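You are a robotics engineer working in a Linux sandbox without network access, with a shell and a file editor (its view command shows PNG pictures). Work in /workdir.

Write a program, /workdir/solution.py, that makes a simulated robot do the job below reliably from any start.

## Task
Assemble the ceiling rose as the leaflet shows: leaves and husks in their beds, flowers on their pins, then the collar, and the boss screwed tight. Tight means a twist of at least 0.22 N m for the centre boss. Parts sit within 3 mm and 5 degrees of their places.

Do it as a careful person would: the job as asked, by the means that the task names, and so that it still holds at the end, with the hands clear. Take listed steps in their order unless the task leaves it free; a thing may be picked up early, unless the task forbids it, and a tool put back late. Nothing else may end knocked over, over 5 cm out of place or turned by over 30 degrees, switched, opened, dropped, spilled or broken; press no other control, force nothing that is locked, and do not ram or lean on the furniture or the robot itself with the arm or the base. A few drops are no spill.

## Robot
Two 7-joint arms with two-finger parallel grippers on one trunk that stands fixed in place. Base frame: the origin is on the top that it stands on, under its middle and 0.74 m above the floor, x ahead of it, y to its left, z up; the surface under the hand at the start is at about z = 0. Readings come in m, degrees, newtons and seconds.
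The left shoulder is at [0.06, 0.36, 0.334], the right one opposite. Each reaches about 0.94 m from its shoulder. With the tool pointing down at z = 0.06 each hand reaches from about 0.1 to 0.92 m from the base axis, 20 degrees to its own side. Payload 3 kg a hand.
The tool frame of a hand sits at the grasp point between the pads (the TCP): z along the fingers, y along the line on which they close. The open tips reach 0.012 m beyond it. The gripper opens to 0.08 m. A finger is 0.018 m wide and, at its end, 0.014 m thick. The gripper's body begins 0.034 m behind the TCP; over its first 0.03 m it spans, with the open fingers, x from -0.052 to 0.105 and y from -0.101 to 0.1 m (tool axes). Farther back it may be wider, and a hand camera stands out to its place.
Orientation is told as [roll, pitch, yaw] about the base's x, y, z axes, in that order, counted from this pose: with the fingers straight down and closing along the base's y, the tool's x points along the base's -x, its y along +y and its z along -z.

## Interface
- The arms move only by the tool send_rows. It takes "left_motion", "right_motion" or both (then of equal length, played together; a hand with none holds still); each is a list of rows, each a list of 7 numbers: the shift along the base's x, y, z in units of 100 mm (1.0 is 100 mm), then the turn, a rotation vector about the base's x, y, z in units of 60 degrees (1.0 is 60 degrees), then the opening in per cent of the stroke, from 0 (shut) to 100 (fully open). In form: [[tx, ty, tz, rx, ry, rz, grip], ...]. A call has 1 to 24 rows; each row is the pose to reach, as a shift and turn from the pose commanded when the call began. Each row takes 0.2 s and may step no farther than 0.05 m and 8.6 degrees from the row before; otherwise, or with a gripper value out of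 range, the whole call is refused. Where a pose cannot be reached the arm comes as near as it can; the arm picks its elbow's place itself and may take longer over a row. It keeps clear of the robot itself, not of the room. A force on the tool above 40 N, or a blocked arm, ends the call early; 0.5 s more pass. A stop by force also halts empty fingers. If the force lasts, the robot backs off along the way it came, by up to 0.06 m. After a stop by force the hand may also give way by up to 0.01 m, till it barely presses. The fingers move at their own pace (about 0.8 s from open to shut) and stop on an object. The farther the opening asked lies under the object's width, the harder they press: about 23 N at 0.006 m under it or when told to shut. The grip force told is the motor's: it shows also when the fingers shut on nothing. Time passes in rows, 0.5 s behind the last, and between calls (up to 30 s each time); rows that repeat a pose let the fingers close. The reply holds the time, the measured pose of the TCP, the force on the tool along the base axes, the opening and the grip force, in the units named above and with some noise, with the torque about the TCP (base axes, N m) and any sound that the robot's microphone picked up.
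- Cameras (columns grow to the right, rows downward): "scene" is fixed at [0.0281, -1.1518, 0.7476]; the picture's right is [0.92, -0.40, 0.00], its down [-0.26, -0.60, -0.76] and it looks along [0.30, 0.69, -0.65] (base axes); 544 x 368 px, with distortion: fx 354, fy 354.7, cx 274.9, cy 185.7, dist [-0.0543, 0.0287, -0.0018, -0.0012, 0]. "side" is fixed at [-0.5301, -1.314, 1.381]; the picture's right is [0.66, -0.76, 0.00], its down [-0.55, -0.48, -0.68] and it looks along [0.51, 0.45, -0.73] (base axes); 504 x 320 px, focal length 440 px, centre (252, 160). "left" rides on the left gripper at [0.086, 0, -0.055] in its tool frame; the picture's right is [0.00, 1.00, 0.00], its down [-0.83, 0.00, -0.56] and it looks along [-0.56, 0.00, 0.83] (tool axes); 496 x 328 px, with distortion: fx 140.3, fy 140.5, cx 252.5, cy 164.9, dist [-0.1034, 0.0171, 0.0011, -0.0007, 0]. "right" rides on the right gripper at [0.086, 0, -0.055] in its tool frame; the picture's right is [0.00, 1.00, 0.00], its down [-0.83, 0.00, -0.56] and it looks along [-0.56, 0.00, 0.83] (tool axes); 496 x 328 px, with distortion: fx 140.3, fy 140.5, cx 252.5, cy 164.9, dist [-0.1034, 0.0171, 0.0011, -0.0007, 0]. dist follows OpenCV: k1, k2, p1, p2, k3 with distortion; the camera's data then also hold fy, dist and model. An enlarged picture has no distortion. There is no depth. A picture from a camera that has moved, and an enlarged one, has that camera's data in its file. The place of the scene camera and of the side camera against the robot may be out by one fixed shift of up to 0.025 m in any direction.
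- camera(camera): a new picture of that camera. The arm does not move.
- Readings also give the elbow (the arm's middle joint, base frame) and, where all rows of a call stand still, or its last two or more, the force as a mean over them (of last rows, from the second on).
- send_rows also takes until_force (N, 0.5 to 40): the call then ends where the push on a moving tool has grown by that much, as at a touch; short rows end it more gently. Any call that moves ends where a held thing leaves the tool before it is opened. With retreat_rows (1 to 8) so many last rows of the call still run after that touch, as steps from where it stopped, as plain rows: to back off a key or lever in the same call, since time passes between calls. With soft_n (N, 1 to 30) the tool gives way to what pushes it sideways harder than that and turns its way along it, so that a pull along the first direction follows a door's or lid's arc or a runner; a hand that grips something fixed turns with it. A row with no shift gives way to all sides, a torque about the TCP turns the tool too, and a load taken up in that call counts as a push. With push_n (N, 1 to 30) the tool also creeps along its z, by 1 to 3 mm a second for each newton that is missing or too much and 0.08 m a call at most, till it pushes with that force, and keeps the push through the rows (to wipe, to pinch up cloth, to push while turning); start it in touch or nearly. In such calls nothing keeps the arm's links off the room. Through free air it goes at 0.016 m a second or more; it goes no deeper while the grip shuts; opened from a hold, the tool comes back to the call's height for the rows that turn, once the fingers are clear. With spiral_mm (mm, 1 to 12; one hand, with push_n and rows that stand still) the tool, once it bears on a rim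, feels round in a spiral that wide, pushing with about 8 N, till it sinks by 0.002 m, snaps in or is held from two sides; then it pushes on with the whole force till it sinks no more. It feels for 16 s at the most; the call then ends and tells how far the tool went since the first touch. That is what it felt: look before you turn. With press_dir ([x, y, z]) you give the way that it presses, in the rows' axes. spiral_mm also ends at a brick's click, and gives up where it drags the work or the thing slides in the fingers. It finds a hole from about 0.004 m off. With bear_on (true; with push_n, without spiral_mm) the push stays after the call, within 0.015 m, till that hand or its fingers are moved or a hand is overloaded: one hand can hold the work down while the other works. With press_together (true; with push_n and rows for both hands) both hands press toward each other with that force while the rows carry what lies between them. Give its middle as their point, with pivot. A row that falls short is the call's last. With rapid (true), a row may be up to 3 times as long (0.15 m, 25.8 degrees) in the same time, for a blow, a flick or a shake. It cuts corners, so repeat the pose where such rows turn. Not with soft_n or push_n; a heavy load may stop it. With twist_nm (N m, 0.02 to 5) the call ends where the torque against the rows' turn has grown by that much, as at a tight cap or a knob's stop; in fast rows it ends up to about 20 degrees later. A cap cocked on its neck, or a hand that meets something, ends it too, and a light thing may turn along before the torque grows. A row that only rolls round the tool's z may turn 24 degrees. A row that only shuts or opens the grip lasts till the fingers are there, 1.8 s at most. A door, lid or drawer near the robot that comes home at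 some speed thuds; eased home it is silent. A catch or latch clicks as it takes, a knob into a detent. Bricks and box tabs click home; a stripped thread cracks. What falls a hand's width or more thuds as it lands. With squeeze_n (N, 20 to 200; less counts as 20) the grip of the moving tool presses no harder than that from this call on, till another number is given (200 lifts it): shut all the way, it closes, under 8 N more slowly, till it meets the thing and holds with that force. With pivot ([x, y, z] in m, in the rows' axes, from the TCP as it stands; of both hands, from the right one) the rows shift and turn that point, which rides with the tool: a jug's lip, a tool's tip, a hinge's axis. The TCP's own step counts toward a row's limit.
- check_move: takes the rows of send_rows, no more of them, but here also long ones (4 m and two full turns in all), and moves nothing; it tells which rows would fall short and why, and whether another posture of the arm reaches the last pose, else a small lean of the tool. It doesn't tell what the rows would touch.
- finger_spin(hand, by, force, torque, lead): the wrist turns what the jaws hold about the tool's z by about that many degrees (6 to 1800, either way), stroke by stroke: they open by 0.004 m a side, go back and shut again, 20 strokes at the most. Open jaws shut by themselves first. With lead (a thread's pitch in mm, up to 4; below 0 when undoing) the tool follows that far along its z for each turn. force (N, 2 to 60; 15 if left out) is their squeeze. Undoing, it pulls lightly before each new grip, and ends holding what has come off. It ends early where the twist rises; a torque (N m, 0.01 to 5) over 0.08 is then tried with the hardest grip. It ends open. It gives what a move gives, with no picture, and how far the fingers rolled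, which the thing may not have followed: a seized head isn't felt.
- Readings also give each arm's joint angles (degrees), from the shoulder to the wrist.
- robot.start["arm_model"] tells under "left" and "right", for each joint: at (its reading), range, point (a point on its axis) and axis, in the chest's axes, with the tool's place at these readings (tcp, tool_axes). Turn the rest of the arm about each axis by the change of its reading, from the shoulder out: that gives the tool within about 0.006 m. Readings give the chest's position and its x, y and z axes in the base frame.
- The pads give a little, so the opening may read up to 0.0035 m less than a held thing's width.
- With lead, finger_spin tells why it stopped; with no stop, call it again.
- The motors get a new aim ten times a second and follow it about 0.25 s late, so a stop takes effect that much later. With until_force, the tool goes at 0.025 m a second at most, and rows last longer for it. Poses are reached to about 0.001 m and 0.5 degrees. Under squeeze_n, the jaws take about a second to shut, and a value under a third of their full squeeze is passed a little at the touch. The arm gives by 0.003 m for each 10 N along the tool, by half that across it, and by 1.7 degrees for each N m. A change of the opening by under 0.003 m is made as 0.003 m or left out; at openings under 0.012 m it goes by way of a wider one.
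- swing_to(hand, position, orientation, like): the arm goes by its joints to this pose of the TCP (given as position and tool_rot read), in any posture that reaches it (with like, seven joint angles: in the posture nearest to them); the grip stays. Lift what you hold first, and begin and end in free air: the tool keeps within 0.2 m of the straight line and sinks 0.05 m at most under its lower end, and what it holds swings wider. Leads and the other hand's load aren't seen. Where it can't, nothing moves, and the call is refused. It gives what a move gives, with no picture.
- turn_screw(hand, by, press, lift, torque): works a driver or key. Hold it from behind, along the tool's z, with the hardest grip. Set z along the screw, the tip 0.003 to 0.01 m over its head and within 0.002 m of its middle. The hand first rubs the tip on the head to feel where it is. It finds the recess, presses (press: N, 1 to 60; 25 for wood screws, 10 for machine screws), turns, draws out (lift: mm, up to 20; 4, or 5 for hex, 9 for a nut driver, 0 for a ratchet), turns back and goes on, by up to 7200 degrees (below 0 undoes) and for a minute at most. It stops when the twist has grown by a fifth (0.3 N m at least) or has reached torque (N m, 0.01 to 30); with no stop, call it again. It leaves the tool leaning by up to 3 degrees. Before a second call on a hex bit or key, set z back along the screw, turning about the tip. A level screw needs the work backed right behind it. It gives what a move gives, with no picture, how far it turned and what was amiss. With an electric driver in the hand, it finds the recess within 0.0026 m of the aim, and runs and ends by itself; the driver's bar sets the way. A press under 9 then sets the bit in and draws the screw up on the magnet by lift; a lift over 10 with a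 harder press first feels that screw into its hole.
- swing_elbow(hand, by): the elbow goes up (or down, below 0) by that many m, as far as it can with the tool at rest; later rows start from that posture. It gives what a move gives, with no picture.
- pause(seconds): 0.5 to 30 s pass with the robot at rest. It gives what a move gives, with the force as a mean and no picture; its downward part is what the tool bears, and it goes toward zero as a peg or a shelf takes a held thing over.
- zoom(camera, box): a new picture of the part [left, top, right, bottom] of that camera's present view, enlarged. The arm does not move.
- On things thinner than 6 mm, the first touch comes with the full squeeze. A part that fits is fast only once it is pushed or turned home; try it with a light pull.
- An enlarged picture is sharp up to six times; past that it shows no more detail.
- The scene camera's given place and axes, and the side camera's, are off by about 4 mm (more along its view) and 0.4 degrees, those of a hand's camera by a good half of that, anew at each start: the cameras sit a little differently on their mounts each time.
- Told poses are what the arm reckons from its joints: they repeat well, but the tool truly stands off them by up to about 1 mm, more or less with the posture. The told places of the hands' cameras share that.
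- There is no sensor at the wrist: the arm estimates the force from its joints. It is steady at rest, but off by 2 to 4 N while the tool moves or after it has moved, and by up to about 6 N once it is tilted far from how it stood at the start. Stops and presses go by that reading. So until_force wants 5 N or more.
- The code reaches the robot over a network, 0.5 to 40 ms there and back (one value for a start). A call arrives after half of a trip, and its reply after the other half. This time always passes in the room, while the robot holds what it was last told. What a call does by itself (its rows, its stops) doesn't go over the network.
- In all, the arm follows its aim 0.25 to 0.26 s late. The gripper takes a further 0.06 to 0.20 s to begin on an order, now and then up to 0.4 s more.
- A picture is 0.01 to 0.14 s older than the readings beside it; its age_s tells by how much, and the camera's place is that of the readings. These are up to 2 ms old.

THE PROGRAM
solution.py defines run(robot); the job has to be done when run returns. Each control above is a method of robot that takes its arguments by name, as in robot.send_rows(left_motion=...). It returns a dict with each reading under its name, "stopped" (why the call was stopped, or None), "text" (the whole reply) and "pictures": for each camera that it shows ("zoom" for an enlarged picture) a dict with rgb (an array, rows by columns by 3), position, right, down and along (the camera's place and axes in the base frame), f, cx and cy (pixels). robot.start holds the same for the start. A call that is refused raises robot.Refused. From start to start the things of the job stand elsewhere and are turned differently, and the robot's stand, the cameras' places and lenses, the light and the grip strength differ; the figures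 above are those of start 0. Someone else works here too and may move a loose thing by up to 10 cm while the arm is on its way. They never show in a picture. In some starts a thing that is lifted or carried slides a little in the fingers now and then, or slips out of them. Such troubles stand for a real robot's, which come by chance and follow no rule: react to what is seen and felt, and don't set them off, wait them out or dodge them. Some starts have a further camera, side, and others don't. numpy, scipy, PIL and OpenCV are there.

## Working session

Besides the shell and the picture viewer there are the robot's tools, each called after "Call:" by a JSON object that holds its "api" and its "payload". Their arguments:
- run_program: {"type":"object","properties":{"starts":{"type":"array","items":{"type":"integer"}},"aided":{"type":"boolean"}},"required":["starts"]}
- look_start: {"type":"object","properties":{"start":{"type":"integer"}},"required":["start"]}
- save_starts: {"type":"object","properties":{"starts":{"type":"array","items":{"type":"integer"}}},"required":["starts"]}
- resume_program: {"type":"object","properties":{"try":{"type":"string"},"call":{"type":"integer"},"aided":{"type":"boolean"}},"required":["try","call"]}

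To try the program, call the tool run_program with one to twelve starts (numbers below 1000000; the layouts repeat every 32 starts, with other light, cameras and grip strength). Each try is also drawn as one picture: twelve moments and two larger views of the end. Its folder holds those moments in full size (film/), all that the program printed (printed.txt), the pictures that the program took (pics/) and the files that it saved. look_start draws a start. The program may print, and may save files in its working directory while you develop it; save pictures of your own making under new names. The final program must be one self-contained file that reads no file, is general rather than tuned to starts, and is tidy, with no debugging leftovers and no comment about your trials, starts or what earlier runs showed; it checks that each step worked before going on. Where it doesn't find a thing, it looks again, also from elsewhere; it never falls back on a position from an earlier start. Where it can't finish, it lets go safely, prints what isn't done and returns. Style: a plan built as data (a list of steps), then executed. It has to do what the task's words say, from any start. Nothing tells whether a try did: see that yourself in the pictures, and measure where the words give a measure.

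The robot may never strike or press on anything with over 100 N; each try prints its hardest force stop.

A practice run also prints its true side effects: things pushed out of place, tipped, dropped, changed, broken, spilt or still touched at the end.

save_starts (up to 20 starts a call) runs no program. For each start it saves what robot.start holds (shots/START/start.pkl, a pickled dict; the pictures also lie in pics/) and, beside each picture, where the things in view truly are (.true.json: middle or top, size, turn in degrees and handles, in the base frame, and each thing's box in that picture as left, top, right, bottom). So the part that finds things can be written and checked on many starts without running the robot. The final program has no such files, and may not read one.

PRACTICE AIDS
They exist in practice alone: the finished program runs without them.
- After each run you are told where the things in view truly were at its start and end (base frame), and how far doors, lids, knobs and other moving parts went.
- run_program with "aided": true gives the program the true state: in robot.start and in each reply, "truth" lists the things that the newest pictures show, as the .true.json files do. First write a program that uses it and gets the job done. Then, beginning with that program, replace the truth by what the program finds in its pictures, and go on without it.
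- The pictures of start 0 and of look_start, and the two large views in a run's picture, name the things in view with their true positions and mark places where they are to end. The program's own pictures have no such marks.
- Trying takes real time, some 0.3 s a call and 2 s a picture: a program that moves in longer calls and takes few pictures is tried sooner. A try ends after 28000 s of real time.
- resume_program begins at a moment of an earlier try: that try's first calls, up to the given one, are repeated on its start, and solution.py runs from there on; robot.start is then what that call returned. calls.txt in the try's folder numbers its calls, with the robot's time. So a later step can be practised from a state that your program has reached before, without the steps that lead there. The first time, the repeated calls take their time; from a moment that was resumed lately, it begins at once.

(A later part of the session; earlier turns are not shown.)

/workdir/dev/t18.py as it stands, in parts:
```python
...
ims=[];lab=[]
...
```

Call:
{"api": "run_program", "payload": {"starts": [232,235,212,213,214,215,216,217,218,219,220,221]}}

```text
start 232: the program ran to its end; ended at 1170 s after 652 calls; force stops 0; side effects: none; picture: runs/035_start232/film.png
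truly, at the start (base frame, m): rose backplate middle [0.355, 0.185, 0.041], turned -90.0 degrees; long plaster leaf middle [0.183, 0.455, 0.01], turned 133.0 degrees; small plaster husk middle [0.536, -0.113, 0.011], turned -19.0 degrees; plaster flower middle [0.652, -0.095, 0.008], turned 83.0 degrees; long plaster leaf middle [0.248, 0.651, 0.01], turned -166.0 degrees; small plaster husk middle [0.353, -0.126, 0.011], turned -58.0 degrees; plaster flower middle [0.254, -0.173, 0.008], turned -35.0 degrees; long plaster leaf middle [0.229, 0.564, 0.01], turned 5.0 degrees; small plaster husk middle [0.569, -0.193, 0.011], turned 134.0 degrees; plaster flower middle [0.404, -0.045, 0.008], turned 153.0 degrees; long plaster leaf middle [0.387, 0.495, 0.01], turned -68.0 degrees; small plaster husk middle [0.141, 0.017, 0.011], turned -155.0 degrees; plaster flower middle [0.468, -0.01, 0.008], turned -40.0 degrees; long plaster leaf middle [0.558, 0.617, 0.01], turned -46.0 degrees; small plaster husk middle [0.479, -0.126, 0.011], turned 4.0 degrees; plaster flower middle [0.326, -0.067, 0.008], turned -73.0 degrees
truly, at the end (base frame, m): rose backplate middle [0.355, 0.184, 0.041], turned -90.0 degrees; long plaster leaf middle [0.425, 0.143, 0.032], turned -29.0 degrees; small plaster husk middle [0.395, 0.115, 0.033], turned -60.0 degrees; plaster flower middle [0.417, 0.077, 0.03], turned 150.0 degrees; long plaster leaf middle [0.284, 0.225, 0.032], turned 150.0 degrees; small plaster husk middle [0.394, 0.252, 0.033], turned 61.0 degrees; plaster flower middle [0.478, 0.184, 0.03], turned 151.0 degrees; long plaster leaf middle [0.284, 0.141, 0.032], turned -150.0 degrees; small plaster husk middle [0.316, 0.116, 0.033], turned -117.0 degrees;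 plaster flower middle [0.295, 0.076, 0.03], turned -90.0 degrees; long plaster leaf middle [0.426, 0.226, 0.032], turned 30.0 degrees; small plaster husk middle [0.433, 0.184, 0.033], turned 0.0 degrees; plaster flower middle [0.416, 0.29, 0.03], turned 90.0 degrees; long plaster leaf middle [0.356, 0.101, 0.032], turned -90.0 degrees; small plaster husk middle [0.315, 0.253, 0.033], turned 121.0 degrees; plaster flower middle [0.232, 0.183, 0.03], turned -30.0 degrees
The rose is assembled.

start 235: the program ran to its end; ended at 1085 s after 617 calls; force stops 0; side effects: none; picture: runs/035_start235/film.png
truly, at the start (base frame, m): rose backplate middle [0.324, -0.42, 0.041], turned -82.0 degrees; long plaster leaf middle [0.33, -0.199, 0.01], turned -8.0 degrees; small plaster husk middle [0.582, -0.715, 0.011], turned 155.0 degrees; plaster flower middle [0.376, -0.71, 0.008], turned -127.0 degrees; long plaster leaf middle [0.265, 0.017, 0.01], turned -97.0 degrees; small plaster husk middle [0.521, -0.796, 0.011], turned -92.0 degrees; plaster flower middle [0.212, -0.893, 0.008], turned -44.0 degrees; long plaster leaf middle [0.387, -0.093, 0.01], turned -18.0 degrees; small plaster husk middle [0.337, -0.945, 0.011], turned -48.0 degrees; plaster flower middle [0.592, -0.655, 0.008], turned 69.0 degrees; long plaster leaf middle [0.555, -0.088, 0.01], turned 169.0 degrees; small plaster husk middle [0.395, -0.648, 0.011], turned 145.0 degrees; plaster flower middle [0.132, -0.65, 0.008], turned -21.0 degrees; long plaster leaf middle [0.366, 0.042, 0.01], turned -135.0 degrees; small plaster husk middle [0.481, -0.659, 0.011], turned 81.0 degrees; plaster flower middle [0.43, -0.916, 0.008], turned 18.0 degrees
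truly, at the end (base frame, m): rose backplate middle [0.324, -0.42, 0.041], turned -82.0 degrees; long plaster leaf middle [0.401, -0.451, 0.032], turned -22.0 degrees; small plaster husk middle [0.245, -0.431, 0.033], turned -172.0 degrees; plaster flower middle [0.37, -0.306, 0.03], turned -23.0 degrees; long plaster leaf middle [0.248, -0.39, 0.032], turned 158.0 degrees; small plaster husk middle [0.294, -0.494, 0.033], turned -112.0 degrees; plaster flower middle [0.277, -0.533, 0.03], turned 38.0 degrees; long plaster leaf middle [0.389, -0.37, 0.032], turned 38.0 degrees; small plaster husk middle [0.372, -0.482, 0.033], turned -52.0 degrees; plaster flower middle [0.446, -0.404, 0.03], turned 38.0 degrees; long plaster leaf middle [0.335, -0.503, 0.032], turned -82.0 degrees; small plaster husk middle [0.402, -0.41, 0.033], turned 8.0 degrees; plaster flower middle [0.249, -0.324, 0.03], turned -22.0 degrees; long plaster leaf middle [0.259, -0.471, 0.032], turned -142.0 degrees; small plaster husk middle [0.354, -0.348, 0.033], turned 66.0 degrees; plaster flower middle [0.399, -0.518, 0.03], turned -82.0 degrees
The rose is assembled.

start 212: the program ran to its end; ended at 1121 s after 632 calls; force stops 1, the hardest at 40 N; side effects: none; picture: runs/035_start212/film.png
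truly, at the start (base frame, m): rose backplate middle [0.342, 0.185, 0.041], turned -91.0 degrees; long plaster leaf middle [0.388, 0.638, 0.01], turned -155.0 degrees; small plaster husk middle [0.573, -0.228, 0.011], turned 39.0 degrees; plaster flower middle [0.406, -0.027, 0.008], turned -64.0 degrees; long plaster leaf middle [0.342, 0.521, 0.01], turned 79.0 degrees; small plaster husk middle [0.334, -0.043, 0.011], turned -16.0 degrees; plaster flower middle [0.461, -0.322, 0.008], turned 123.0 degrees; long plaster leaf middle [0.217, 0.567, 0.01], turned -138.0 degrees; small plaster husk middle [0.28, -0.021, 0.011], turned 58.0 degrees; plaster flower middle [0.082, 0.109, 0.008], turned -58.0 degrees; long plaster leaf middle [0.553, 0.545, 0.01], turned -146.0 degrees; small plaster husk middle [0.131, -0.064, 0.011], turned -176.0 degrees; plaster flower middle [0.36, -0.343, 0.008], turned -60.0 degrees; long plaster leaf middle [0.453, 0.461, 0.01], turned -77.0 degrees; small plaster husk middle [0.472, -0.09, 0.011], turned 109.0 degrees; plaster flower middle [0.575, -0.129, 0.008], turned -115.0 degrees
truly, at the end (base frame, m): rose backplate middle [0.342, 0.185, 0.041], turned -91.0 degrees; long plaster leaf middle [0.411, 0.142, 0.032], turned -31.0 degrees; small plaster husk middle [0.379, 0.117, 0.033], turned -61.0 degrees; plaster flower middle [0.406, 0.291, 0.03], turned 29.0 degrees; long plaster leaf middle [0.272, 0.228, 0.032], turned 149.0 degrees; small plaster husk middle [0.304, 0.255, 0.033], turned 119.0 degrees; plaster flower middle [0.402, 0.078, 0.03], turned -152.0 degrees; long plaster leaf middle [0.27, 0.147, 0.032], turned -151.0 degrees; small plaster husk middle [0.383, 0.252, 0.033], turned 59.0 degrees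; plaster flower middle [0.283, 0.294, 0.03], turned -151.0 degrees; long plaster leaf middle [0.34, 0.103, 0.032], turned -92.0 degrees; small plaster husk middle [0.263, 0.187, 0.033], turned 179.0 degrees; plaster flower middle [0.465, 0.182, 0.03], turned -92.0 degrees; long plaster leaf middle [0.414, 0.226, 0.032], turned 29.0 degrees; small plaster husk middle [0.301, 0.118, 0.033], turned -123.0 degrees; plaster flower middle [0.278, 0.081, 0.03], turned -152.0 degrees
fit flower 3: a flower is not where it was
The rose is assembled.

start 213: the program ran to its end; ended at 1237 s after 684 calls; force stops 0; side effects: none; picture: runs/035_start213/film.png
truly, at the start (base frame, m): rose backplate middle [0.314, 0.078, 0.041], turned -92.0 degrees; long plaster leaf middle [0.3, 0.276, 0.01], turned 0.0 degrees; small plaster husk middle [0.229, -0.133, 0.011], turned -139.0 degrees; plaster flower middle [0.299, -0.145, 0.008], turned 114.0 degrees; long plaster leaf middle [0.215, 0.342, 0.01], turned 12.0 degrees; small plaster husk middle [0.275, -0.205, 0.011], turned 142.0 degrees; plaster flower middle [0.343, -0.453, 0.008], turned 0.0 degrees; long plaster leaf middle [0.269, 0.486, 0.01], turned -2.0 degrees; small plaster husk middle [0.269, -0.364, 0.011], turned 158.0 degrees; plaster flower middle [0.163, -0.415, 0.008], turned -17.0 degrees; long plaster leaf middle [0.443, 0.298, 0.01], turned 2.0 degrees; small plaster husk middle [0.433, -0.441, 0.011], turned 115.0 degrees; plaster flower middle [0.155, -0.193, 0.008], turned 169.0 degrees; long plaster leaf middle [0.475, 0.366, 0.01], turned -3.0 degrees; small plaster husk middle [0.335, -0.302, 0.011], turned -99.0 degrees; plaster flower middle [0.432, -0.223,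 0.008], turned 149.0 degrees
truly, at the end (base frame, m): rose backplate middle [0.314, 0.078, 0.041], turned -92.0 degrees; long plaster leaf middle [0.387, 0.115, 0.032], turned 28.0 degrees; small plaster husk middle [0.357, 0.145, 0.033], turned 57.0 degrees; plaster flower middle [0.38, 0.181, 0.03], turned -153.0 degrees; long plaster leaf middle [0.241, 0.04, 0.032], turned -152.0 degrees; small plaster husk middle [0.278, 0.148, 0.033], turned 118.0 degrees; plaster flower middle [0.371, -0.03, 0.03], turned 28.0 degrees; long plaster leaf middle [0.311, -0.004, 0.032], turned -93.0 degrees; small plaster husk middle [0.272, 0.011, 0.033], turned -123.0 degrees; plaster flower middle [0.437, 0.073, 0.03], turned 148.0 degrees; long plaster leaf middle [0.318, 0.161, 0.032], turned 88.0 degrees; small plaster husk middle [0.393, 0.075, 0.033], turned -3.0 degrees; plaster flower middle [0.257, 0.187, 0.03], turned 88.0 degrees; long plaster leaf middle [0.245, 0.122, 0.032], turned 148.0 degrees; small plaster husk middle [0.236, 0.081, 0.033], turned 177.0 degrees; plaster flower middle [0.248, -0.026, 0.03], turned 147.0 degrees
The rose is assembled.

start 214: the program ran to its end; ended at 1351 s after 744 calls; force stops 0; side effects: none; picture: runs/035_start214/film.png
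truly, at the start (base frame, m): rose backplate middle [0.349, -0.104, 0.041], turned -90.0 degrees; long plaster leaf middle [0.153, 0.21, 0.01], turned -125.0 degrees; small plaster husk middle [0.204, -0.398, 0.011], turned 72.0 degrees; plaster flower middle [0.629, -0.39, 0.008], turned 24.0 degrees; long plaster leaf middle [0.279, 0.291, 0.01], turned -86.0 degrees; small plaster husk middle [0.249, -0.546, 0.011], turned 5.0 degrees; plaster flower middle [0.262, -0.604, 0.008], turned 119.0 degrees; long plaster leaf middle [0.349, 0.275, 0.01], turned 89.0 degrees; small plaster husk middle [0.294, -0.335, 0.011], turned -45.0 degrees; plaster flower middle [0.366, -0.402, 0.008], turned -3.0 degrees; long plaster leaf middle [0.441, 0.092, 0.01], turned -4.0 degrees; small plaster husk middle [0.329, -0.559, 0.011], turned 61.0 degrees; plaster flower middle [0.335, -0.494, 0.008], turned -168.0 degrees; long plaster leaf middle [0.277, 0.127, 0.01], turned -19.0 degrees; small plaster husk middle [0.411, -0.346, 0.011], turned -47.0 degrees; plaster flower middle [0.308, -0.414, 0.008], turned 11.0 degrees
truly, at the end (base frame, m): rose backplate middle [0.348, -0.103, 0.041], turned -90.0 degrees; long plaster leaf middle [0.348, -0.185, 0.032], turned -89.0 degrees; small plaster husk middle [0.387, -0.171, 0.033], turned -60.0 degrees; plaster flower middle [0.287, -0.21, 0.03], turned 150.0 degrees; long plaster leaf middle [0.277, -0.062, 0.032], turned 150.0 degrees; small plaster husk middle [0.269, -0.103, 0.033], turned -180.0 degrees; plaster flower middle [0.409, -0.209, 0.03], turned 150.0 degrees; long plaster leaf middle [0.347, -0.02, 0.032], turned 90.0 degrees; small plaster husk middle [0.387, -0.034, 0.033], turned 61.0 degrees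; plaster flower middle [0.47, -0.102, 0.03], turned 90.0 degrees; long plaster leaf middle [0.42, -0.144, 0.032], turned -30.0 degrees; small plaster husk middle [0.309, -0.172, 0.033], turned -120.0 degrees; plaster flower middle [0.225, -0.104, 0.03], turned -90.0 degrees; long plaster leaf middle [0.419, -0.062, 0.032], turned 30.0 degrees; small plaster husk middle [0.426, -0.103, 0.033], turned 1.0 degrees; plaster flower middle [0.286, 0.003, 0.03], turned 151.0 degrees
fit leaf 6: a leaf has slipped out of the fingers
The rose is assembled.

start 215: the program ran to its end; ended at 1111 s after 608 calls; force stops 0; side effects: none; picture: runs/035_start215/film.png
truly, at the start (base frame, m): rose backplate middle [0.355, -0.015, 0.041], turned -90.0 degrees; long plaster leaf middle [0.227, 0.437, 0.01], turned -16.0 degrees; small plaster husk middle [0.098, -0.168, 0.011], turned 112.0 degrees; plaster flower middle [0.302, -0.221, 0.008], turned -180.0 degrees; long plaster leaf middle [0.177, 0.211, 0.01], turned -85.0 degrees; small plaster husk middle [0.161, -0.155, 0.011], turned 164.0 degrees; plaster flower middle [0.568, -0.297, 0.008], turned -171.0 degrees; long plaster leaf middle [0.474, 0.449, 0.01], turned 28.0 degrees; small plaster husk middle [0.483, -0.259, 0.011], turned 48.0 degrees; plaster flower middle [0.136, -0.458, 0.008], turned 139.0 degrees; long plaster leaf middle [0.27, 0.294, 0.01], turned 70.0 degrees; small plaster husk middle [0.279, -0.478, 0.011], turned -45.0 degrees; plaster flower middle [0.378, -0.26, 0.008], turned 57.0 degrees; long plaster leaf middle [0.423, 0.28, 0.01], turned 12.0 degrees; small plaster husk middle [0.245, -0.337, 0.011], turned 62.0 degrees; plaster flower middle [0.376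, -0.358, 0.008], turned -137.0 degrees
truly, at the end (base frame, m): rose backplate middle [0.355, -0.015, 0.041], turned -90.0 degrees; long plaster leaf middle [0.283, -0.057, 0.032], turned -151.0 degrees; small plaster husk middle [0.315, 0.054, 0.033], turned 120.0 degrees; plaster flower middle [0.416, 0.092, 0.03], turned -30.0 degrees; long plaster leaf middle [0.355, 0.067, 0.032], turned 90.0 degrees; small plaster husk middle [0.394, 0.053, 0.033], turned 60.0 degrees; plaster flower middle [0.293, -0.121, 0.03], turned -151.0 degrees; long plaster leaf middle [0.355, -0.096, 0.032], turned -90.0 degrees; small plaster husk middle [0.434, -0.016, 0.033], turned 0.0 degrees; plaster flower middle [0.416, -0.122, 0.03], turned 150.0 degrees; long plaster leaf middle [0.425, 0.025, 0.032], turned 30.0 degrees; small plaster husk middle [0.395, -0.084, 0.033], turned -60.0 degrees; plaster flower middle [0.478, -0.016, 0.03], turned -90.0 degrees; long plaster leaf middle [0.425, -0.056, 0.032], turned -30.0 degrees; small plaster husk middle [0.277, -0.015, 0.033], turned 180.0 degrees; plaster flower middle [0.293, 0.091, 0.03], turned -90.0 degrees
The rose is assembled.

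start 216: the program ran to its end; ended at 1221 s after 696 calls; force stops 0; side effects: none; picture: runs/035_start216/film.png
truly, at the start (base frame, m): rose backplate middle [0.334, 0.101, 0.041], turned -91.0 degrees; long plaster leaf middle [0.322, 0.315, 0.01], turned 1.0 degrees; small plaster husk middle [0.262, -0.187, 0.011], turned -148.0 degrees; plaster flower middle [0.33, -0.133, 0.008], turned -56.0 degrees; long plaster leaf middle [0.328, 0.379, 0.01], turned -7.0 degrees; small plaster husk middle [0.183, -0.121, 0.011], turned 80.0 degrees; plaster flower middle [0.512, -0.339, 0.008], turned -161.0 degrees; long plaster leaf middle [0.259, 0.441, 0.01], turned 0.0 degrees; small plaster husk middle [0.064, -0.177, 0.011], turned -157.0 degrees; plaster flower middle [0.172, -0.361, 0.008], turned -95.0 degrees; long plaster leaf middle [0.445, 0.3, 0.01], turned 0.0 degrees; small plaster husk middle [0.453, -0.164, 0.011], turned 44.0 degrees; plaster flower middle [0.121, -0.029, 0.008], turned -98.0 degrees; long plaster leaf middle [0.35, 0.537, 0.01], turned 142.0 degrees; small plaster husk middle [0.437, -0.324, 0.011], turned 4.0 degrees; plaster flower middle [0.232, -0.109, 0.008], turned 0.0 degrees
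truly, at the end (base frame, m): rose backplate middle [0.335, 0.101, 0.041], turned -91.0 degrees; long plaster leaf middle [0.337, 0.183, 0.032], turned 89.0 degrees; small plaster husk middle [0.256, 0.103, 0.033], turned 179.0 degrees; plaster flower middle [0.271, -0.005, 0.03], turned -152.0 degrees; long plaster leaf middle [0.265, 0.144, 0.032], turned 149.0 degrees; small plaster husk middle [0.297, 0.171, 0.033], turned 119.0 degrees; plaster flower middle [0.394, -0.007, 0.03], turned -151.0 degrees; long plaster leaf middle [0.262, 0.062, 0.032], turned -151.0 degrees; small plaster husk middle [0.413, 0.1, 0.033], turned -2.0 degrees; plaster flower middle [0.458, 0.098, 0.03], turned -92.0 degrees; long plaster leaf middle [0.407, 0.141, 0.032], turned 29.0 degrees; small plaster husk middle [0.376, 0.169, 0.033], turned 59.0 degrees; plaster flower middle [0.211, 0.105, 0.03], turned -92.0 degrees; long plaster leaf middle [0.404, 0.059, 0.032], turned -32.0 degrees; small plaster husk middle [0.372, 0.033, 0.033], turned -62.0 degrees; plaster flower middle [0.275, 0.21, 0.03], turned -31.0 degrees
fit husk 6: the left arm finds no free way
The rose is assembled.

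start 217: the program ran to its end; ended at 1521 s after 788 calls; force stops 0; side effects: none; picture: runs/035_start217/film.png
truly, at the start (base frame, m): rose backplate middle [0.327, 0.076, 0.041], turned -95.0 degrees; long plaster leaf middle [0.247, 0.286, 0.01], turned 6.0 degrees; small plaster husk middle [0.099, -0.036, 0.011], turned -169.0 degrees; plaster flower middle [0.42, -0.135, 0.008], turned 41.0 degrees; long plaster leaf middle [0.241, 0.382, 0.01], turned 127.0 degrees; small plaster husk middle [0.342, -0.367, 0.011], turned 18.0 degrees; plaster flower middle [0.266, -0.188, 0.008], turned 16.0 degrees; long plaster leaf middle [0.265, 0.518, 0.01], turned 168.0 degrees; small plaster husk middle [0.41, -0.343, 0.011], turned 9.0 degrees; plaster flower middle [0.351, -0.254, 0.008], turned -173.0 degrees; long plaster leaf middle [0.415, 0.288, 0.01], turned 9.0 degrees; small plaster husk middle [0.432, -0.272, 0.011], turned 47.0 degrees; plaster flower middle [0.433, -0.204, 0.008], turned -13.0 degrees; long plaster leaf middle [0.436, 0.356, 0.01], turned -3.0 degrees; small plaster husk middle [0.13, -0.168, 0.011], turned 130.0 degrees; plaster flower middle [0.336, -0.165, 0.008], turned 102.0 degrees
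truly, at the end (base frame, m): rose backplate middle [0.327, 0.076, 0.041], turned -95.0 degrees; long plaster leaf middle [0.334, 0.158, 0.032], turned 85.0 degrees; small plaster husk middle [0.405, 0.069, 0.033], turned -5.0 degrees; plaster flower middle [0.397, 0.177, 0.03], turned -155.0 degrees; long plaster leaf middle [0.394, 0.029, 0.032], turned -35.0 degrees; small plaster husk middle [0.361, 0.005, 0.033], turned -64.0 degrees; plaster flower middle [0.205, 0.086, 0.03], turned 26.0 degrees; long plaster leaf middle [0.253, 0.041, 0.032], turned -155.0 degrees; small plaster husk middle [0.283, 0.012, 0.033], turned -125.0 degrees; plaster flower middle [0.257, -0.026, 0.03], turned 85.0 degrees; long plaster leaf middle [0.4, 0.111, 0.032], turned 25.0 degrees; small plaster husk middle [0.247, 0.083, 0.033], turned 176.0 degrees; plaster flower middle [0.38, -0.036, 0.03], turned -155.0 degrees; long plaster leaf middle [0.26, 0.124, 0.032], turned 145.0 degrees; small plaster husk middle [0.294, 0.148, 0.033], turned 115.0 degrees; plaster flower middle [0.274, 0.188, 0.03], turned -155.0 degrees
fit leaf 6: a leaf has escaped the fingers
fit leaf 6: a leaf has slipped out of the fingers
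fit leaf 6: a leaf has escaped the fingers
fit leaf 6: the left arm does not reach down there
fit leaf 6: a leaf has escaped the fingers
fit husk 6: the left arm finds no free way
fit the collar: a collar has escaped the fingers
The rose is assembled.

start 218: the program ran to its end; ended at 1250 s after 710 calls; force stops 0; side effects: none; picture: runs/035_start218/film.png
truly, at the start (base frame, m): rose backplate middle [0.355, -0.065, 0.041], turned -90.0 degrees; long plaster leaf middle [0.416, 0.375, 0.01], turned 75.0 degrees; small plaster husk middle [0.482, -0.259, 0.011], turned -125.0 degrees; plaster flower middle [0.336, -0.348, 0.008], turned 93.0 degrees; long plaster leaf middle [0.317, 0.201, 0.01], turned -27.0 degrees; small plaster husk middle [0.142, -0.474, 0.011], turned 168.0 degrees; plaster flower middle [0.336, -0.281, 0.008], turned -118.0 degrees; long plaster leaf middle [0.228, 0.357, 0.01], turned -91.0 degrees; small plaster husk middle [0.264, -0.398, 0.011], turned 87.0 degrees; plaster flower middle [0.415, -0.532, 0.008], turned 174.0 degrees; long plaster leaf middle [0.446, 0.135, 0.01], turned -175.0 degrees; small plaster husk middle [0.59, -0.322, 0.011], turned -120.0 degrees; plaster flower middle [0.329, -0.485, 0.008], turned 22.0 degrees; long plaster leaf middle [0.519, 0.234, 0.01], turned 2.0 degrees; small plaster husk middle [0.255, -0.481, 0.011], turned 33.0 degrees; plaster flower middle [0.459, -0.348, 0.008], turned 22.0 degrees
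truly, at the end (base frame, m): rose backplate middle [0.355, -0.065, 0.041], turned -90.0 degrees; long plaster leaf middle [0.283, -0.106, 0.032], turned -150.0 degrees; small plaster husk middle [0.394, 0.002, 0.033], turned 60.0 degrees; plaster flower middle [0.231, -0.065, 0.03], turned 149.0 degrees; long plaster leaf middle [0.354, 0.017, 0.032], turned 91.0 degrees; small plaster husk middle [0.434, -0.065, 0.033], turned 0.0 degrees; plaster flower middle [0.416, 0.041, 0.03], turned 30.0 degrees; long plaster leaf middle [0.426, -0.106, 0.032], turned -30.0 degrees; small plaster husk middle [0.316, 0.004, 0.033], turned 120.0 degrees; plaster flower middle [0.478, -0.064, 0.03], turned -30.0 degrees; long plaster leaf middle [0.425, -0.023, 0.032], turned 30.0 degrees; small plaster husk middle [0.276, -0.065, 0.033], turned -179.0 degrees; plaster flower middle [0.416, -0.171, 0.03], turned 30.0 degrees; long plaster leaf middle [0.285, -0.024, 0.032], turned 150.0 degrees; small plaster husk middle [0.395, -0.134, 0.033], turned -61.0 degrees; plaster flower middle [0.294, -0.171, 0.03], turned 30.0 degrees
fit flower 2: a flower has escaped the fingers
set the boss on the stud: a boss has slipped out of the fingers
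The rose is assembled.

start 219: the program ran to its end; ended at 1212 s after 684 calls; force stops 0; side effects: none; picture: runs/035_start219/film.png
truly, at the start (base frame, m): rose backplate middle [0.355, -0.015, 0.041], turned -90.0 degrees; long plaster leaf middle [0.116, 0.135, 0.01], turned -7.0 degrees; small plaster husk middle [0.623, -0.385, 0.011], turned -103.0 degrees; plaster flower middle [0.224, -0.214, 0.008], turned 77.0 degrees; long plaster leaf middle [0.217, 0.251, 0.01], turned -31.0 degrees; small plaster husk middle [0.246, -0.296, 0.011], turned -84.0 degrees; plaster flower middle [0.579, -0.292, 0.008], turned 144.0 degrees; long plaster leaf middle [0.365, 0.426, 0.01], turned -77.0 degrees; small plaster husk middle [0.404, -0.21, 0.011], turned 138.0 degrees; plaster flower middle [0.196, -0.458, 0.008], turned -85.0 degrees; long plaster leaf middle [0.366, 0.197, 0.01], turned -13.0 degrees; small plaster husk middle [0.226, -0.362, 0.011], turned 62.0 degrees; plaster flower middle [0.286, -0.365, 0.008], turned 21.0 degrees; long plaster leaf middle [0.559, 0.258, 0.01], turned -162.0 degrees; small plaster husk middle [0.586, -0.453, 0.011], turned 82.0 degrees; plaster flower middle [0.361, -0.288, 0.008], turned -155.0 degrees
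truly, at the end (base frame, m): rose backplate middle [0.354, -0.015, 0.041], turned -90.0 degrees; long plaster leaf middle [0.283, 0.027, 0.032], turned 150.0 degrees; small plaster husk middle [0.394, -0.083, 0.033], turned -60.0 degrees; plaster flower middle [0.416, 0.092, 0.03], turned -150.0 degrees; long plaster leaf middle [0.354, 0.066, 0.032], turned 90.0 degrees; small plaster husk middle [0.314, 0.054, 0.033], turned 120.0 degrees; plaster flower middle [0.294, -0.122, 0.03], turned 150.0 degrees; long plaster leaf middle [0.282, -0.056, 0.032], turned -150.0 degrees; small plaster husk middle [0.394, 0.053, 0.033], turned 61.0 degrees; plaster flower middle [0.415, -0.122, 0.03], turned -30.0 degrees; long plaster leaf middle [0.425, 0.025, 0.032], turned 30.0 degrees; small plaster husk middle [0.315, -0.084, 0.033], turned -120.0 degrees; plaster flower middle [0.231, -0.015, 0.03], turned 90.0 degrees; long plaster leaf middle [0.425, -0.056, 0.032], turned -30.0 degrees; small plaster husk middle [0.433, -0.016, 0.033], turned -1.0 degrees; plaster flower middle [0.293, 0.091, 0.03], turned 90.0 degrees
check leaves, husks and flowers: a flower does not sit in its place
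The rose is assembled.

start 220: the program ran to its end; ended at 1133 s after 625 calls; force stops 0; side effects: none; picture: runs/035_start220/film.png
truly, at the start (base frame, m): rose backplate middle [0.331, -0.12, 0.041], turned -89.0 degrees; long plaster leaf middle [0.415, 0.299, 0.01], turned -114.0 degrees; small plaster husk middle [0.317, -0.512, 0.011], turned -161.0 degrees; long plaster leaf middle [0.148, 0.132, 0.01], turned 100.0 degrees; small plaster husk middle [0.476, -0.389, 0.011], turned 79.0 degrees; plaster flower middle [0.373, -0.426, 0.008], turned -136.0 degrees; long plaster leaf middle [0.192, 0.278, 0.01], turned -32.0 degrees; small plaster husk middle [0.249, -0.332, 0.011], turned -103.0 degrees; plaster flower middle [0.183, -0.468, 0.008], turned -86.0 degrees; long plaster leaf middle [0.48, 0.14, 0.01], turned -9.0 degrees; small plaster husk middle [0.567, -0.448, 0.011], turned -180.0 degrees; plaster flower middle [0.375, -0.34, 0.008], turned -105.0 degrees; long plaster leaf middle [0.526, 0.329, 0.01], turned 121.0 degrees; small plaster husk middle [0.431, -0.63, 0.011], turned -44.0 degrees; plaster flower middle [0.482, -0.529, 0.008], turned -22.0 degrees; long plaster leaf middle [0.284, 0.168, 0.01], turned -173.0 degrees
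truly, at the end (base frame, m): rose backplate middle [0.33, -0.119, 0.041], turned -89.0 degrees; long plaster leaf middle [0.26, -0.161, 0.032], turned -149.0 degrees; small plaster husk middle [0.291, -0.052, 0.033], turned 121.0 degrees; plaster flower middle [0.394, -0.225, 0.03], turned 151.0 degrees; long plaster leaf middle [0.33, -0.037, 0.032], turned 91.0 degrees; small plaster husk middle [0.41, -0.118, 0.033], turned 1.0 degrees; plaster flower middle [0.391, -0.012, 0.03], turned -150.0 degrees; long plaster leaf middle [0.259, -0.079, 0.032], turned 150.0 degrees; small plaster husk middle [0.371, -0.186, 0.033], turned -59.0 degrees; plaster flower middle [0.268, -0.013, 0.03], turned 91.0 degrees; long plaster leaf middle [0.402, -0.158, 0.032], turned -29.0 degrees; small plaster husk middle [0.252, -0.12, 0.033], turned -179.0 degrees; plaster flower middle [0.453, -0.118, 0.03], turned 91.0 degrees; long plaster leaf middle [0.331, -0.2, 0.032], turned -89.0 degrees; small plaster husk middle [0.292, -0.188, 0.033], turned -119.0 degrees; plaster flower middle [0.271, -0.226, 0.03], turned 91.0 degrees
The rose is assembled.

start 221: the program ran to its end; ended at 1161 s after 618 calls; force stops 0; side effects: none; picture: runs/035_start221/film.png
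truly, at the start (base frame, m): rose backplate middle [0.289, -0.219, 0.041], turned 0.0 degrees; long plaster leaf middle [0.225, 0.007, 0.01], turned 6.0 degrees; small plaster husk middle [0.294, -0.414, 0.011], turned -4.0 degrees; plaster flower middle [0.202, -0.615, 0.008], turned 119.0 degrees; long plaster leaf middle [0.205, 0.137, 0.01], turned 101.0 degrees; small plaster husk middle [0.246, -0.512, 0.011], turned -12.0 degrees; plaster flower middle [0.208, -0.425, 0.008], turned -177.0 degrees; long plaster leaf middle [0.348, 0.215, 0.01], turned -90.0 degrees; small plaster husk middle [0.445, -0.418, 0.011], turned -172.0 degrees; plaster flower middle [0.102, -0.463, 0.008], turned 87.0 degrees; long plaster leaf middle [0.434, 0.006, 0.01], turned -3.0 degrees; small plaster husk middle [0.492, -0.286, 0.011], turned 59.0 degrees; plaster flower middle [0.469, -0.485, 0.008], turned -62.0 degrees; long plaster leaf middle [0.555, 0.076, 0.01], turned -170.0 degrees; small plaster husk middle [0.463, -0.612, 0.011], turned -67.0 degrees; plaster flower middle [0.433, -0.72, 0.008], turned -86.0 degrees
truly, at the end (base frame, m): rose backplate middle [0.289, -0.219, 0.041], turned 0.0 degrees; long plaster leaf middle [0.331, -0.149, 0.032], turned 59.0 degrees; small plaster husk middle [0.359, -0.18, 0.033], turned 29.0 degrees; plaster flower middle [0.184, -0.157, 0.03], turned 179.0 degrees; long plaster leaf middle [0.249, -0.149, 0.032], turned 120.0 degrees; small plaster husk middle [0.222, -0.179, 0.033], turned 150.0 degrees; plaster flower middle [0.396, -0.159, 0.03], turned -120.0 degrees; long plaster leaf middle [0.207, -0.219, 0.032], turned 179.0 degrees; small plaster husk middle [0.29, -0.141, 0.033], turned 89.0 degrees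; plaster flower middle [0.395, -0.281, 0.03], turned 119.0 degrees; long plaster leaf middle [0.372, -0.22, 0.032], turned 0.0 degrees; small plaster husk middle [0.221, -0.259, 0.033], turned -150.0 degrees; plaster flower middle [0.29, -0.096, 0.03], turned -61.0 degrees; long plaster leaf middle [0.329, -0.291, 0.032], turned -61.0 degrees; small plaster husk middle [0.356, -0.259, 0.033], turned -31.0 degrees; plaster flower middle [0.182, -0.281, 0.03], turned -60.0 degrees
The rose is assembled.
```

```bash
cd /workdir; ls; ls runs | tail -15; ls runs/035_start212; wc -l solution.py
```

```text
dev
pics
runs
shots
solution.py
start0
view
034_start203
034_start205
034_start209
035_start212
035_start213
035_start214
035_start215
035_start216
035_start217
035_start218
035_start219
035_start220
035_start221
035_start232
035_start235
calls.txt
film
film.png
pics
printed.txt
solution.py
1995 solution.py
```

```bash
cd /workdir; ls runs/035_start212/film; for s in 232 235 212 213 214 215 216 217 218 219 220 221; do echo "== $s"; cat runs/035_start$s/printed.txt | head -30; cmp runs/035_start$s/solution.py solution.py; done
```

```text
00_0s.png
01_61s.png
02_91s.png
03_145s.png
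04_186s.png
05_258s.png
06_328s.png
07_454s.png
08_562s.png
09_774s.png
10_912s.png
11_1121s.png
== 232
The rose is assembled.
== 235
The rose is assembled.
== 212
fit flower 3: a flower is not where it was
The rose is assembled.
== 213
The rose is assembled.
== 214
fit leaf 6: a leaf has slipped out of the fingers
The rose is assembled.
== 215
The rose is assembled.
== 216
fit husk 6: the left arm finds no free way
The rose is assembled.
== 217
fit leaf 6: a leaf has escaped the fingers
fit leaf 6: a leaf has slipped out of the fingers
fit leaf 6: a leaf has escaped the fingers
fit leaf 6: the left arm does not reach down there
fit leaf 6: a leaf has escaped the fingers
fit husk 6: the left arm finds no free way
fit the collar: a collar has escaped the fingers
The rose is assembled.
== 218
fit flower 2: a flower has escaped the fingers
set the boss on the stud: a boss has slipped out of the fingers
The rose is assembled.
== 219
check leaves, husks and flowers: a flower does not sit in its place
The rose is assembled.
== 220
The rose is assembled.
== 221
The rose is assembled.
```

View /workdir/runs/035_start212/film.png

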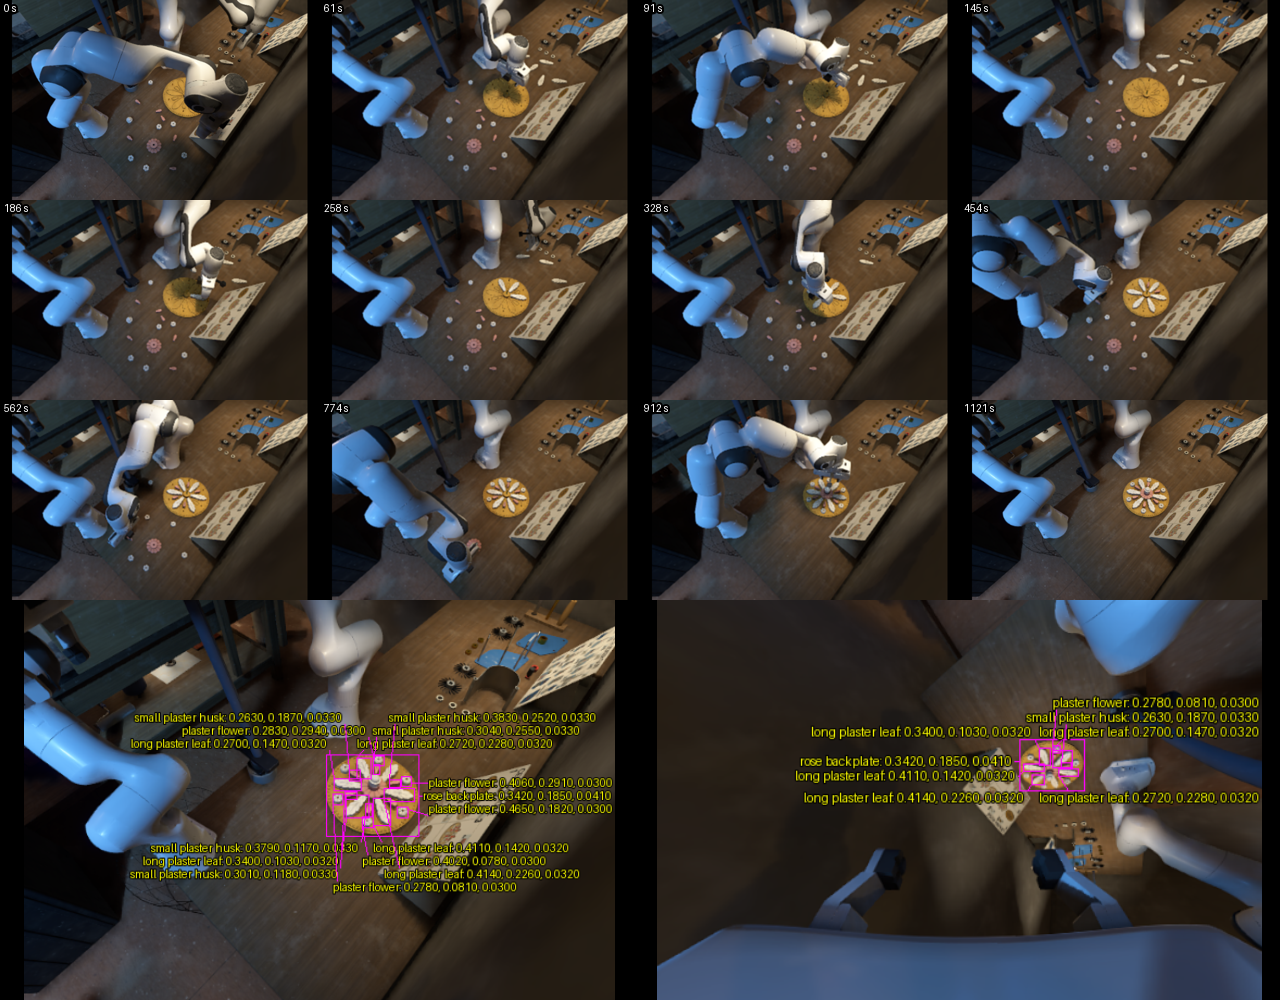

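```bash
cd /workdir; cat dev/pm.py; ls runs/035_start212/pics | tail -12; tail -25 runs/035_start212/calls.txt | cut -c1-220
```

```text
# pm.py RUN n... : montage of saved pictures
import sys,cv2,glob
from lg import mont
ims=[];lab=[]
for a in sys.argv[1:]:
    if 'start' in a: run=a;continue
    f=glob.glob(f'/workdir/runs/{run}/pics/{int(a):03d}_*.png')[0];ims.append(cv2.imread(f)[:,:,::-1]);lab.append(f'{run} {a}')
mont(ims,3,'a',lab)
641_zoom.json
641_zoom.png
645_zoom.json
645_zoom.png
652_zoom.json
652_zoom.png
674_zoom.json
674_zoom.png
678_zoom.json
678_zoom.png
680_zoom.json
680_zoom.png
598 916.0 s check_move
599 917.9 s send_rows
600 920.0 s send_rows
601 922.6 s send_rows
602 954.8 s finger_spin
603 955.8 s send_rows
604 997.0 s finger_spin
605 998.0 s send_rows
606 1039.2 s finger_spin
607 1040.1 s send_rows
608 1081.6 s finger_spin
609 1082.5 s send_rows
610 1104.9 s finger_spin
611 1105.6 s send_rows
612 1108.3 s send_rows
613 1109.3 s send_rows
614 1109.3 s zoom
615 1112.5 s swing_to
616 1114.6 s swing_to
617 1115.3 s send_rows
618 1115.4 s zoom
619 1116.6 s send_rows
620 1116.7 s zoom
621 1119.7 s swing_to
622 1120.8 s swing_to
```

```bash
cd /workdir; grep -n -i "force\|stopp" runs/035_start212/calls.txt | grep -v until_force | cut -c1-260 | head -20
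```

```text
(no output)
```

```bash
cd /workdir/dev; cat > endm.py <<'E'
import sys,cv2,glob,numpy as np
run=sys.argv[1]; k=int(sys.argv[2]); ims=[]
for d in sorted(glob.glob(f'/workdir/runs/{run}_start*')):
    f=sorted(glob.glob(d+'/pics/*.png'),key=lambda p:int(p.split('/')[-1].split('_')[0]))[-k]
    im=cv2.imread(f); im=cv2.resize(im,(400,300),interpolation=cv2.INTER_AREA)
    cv2.putText(im,d.split('start')[-1]+' '+f.split('/')[-1],(4,14),0,.45,(0,255,255),1); ims.append(im)
while len(ims)%4: ims.append(np.zeros_like(ims[0]))
cv2.imwrite(f'/workdir/view/{sys.argv[3]}.png',np.vstack([np.hstack(ims[i:i+4]) for i in range(0,len(ims),4)]))
E
python endm.py 035 1 e1; python endm.py 035 2 e2;  python endm.py 035 3 e3
```

```text
(no output)
```

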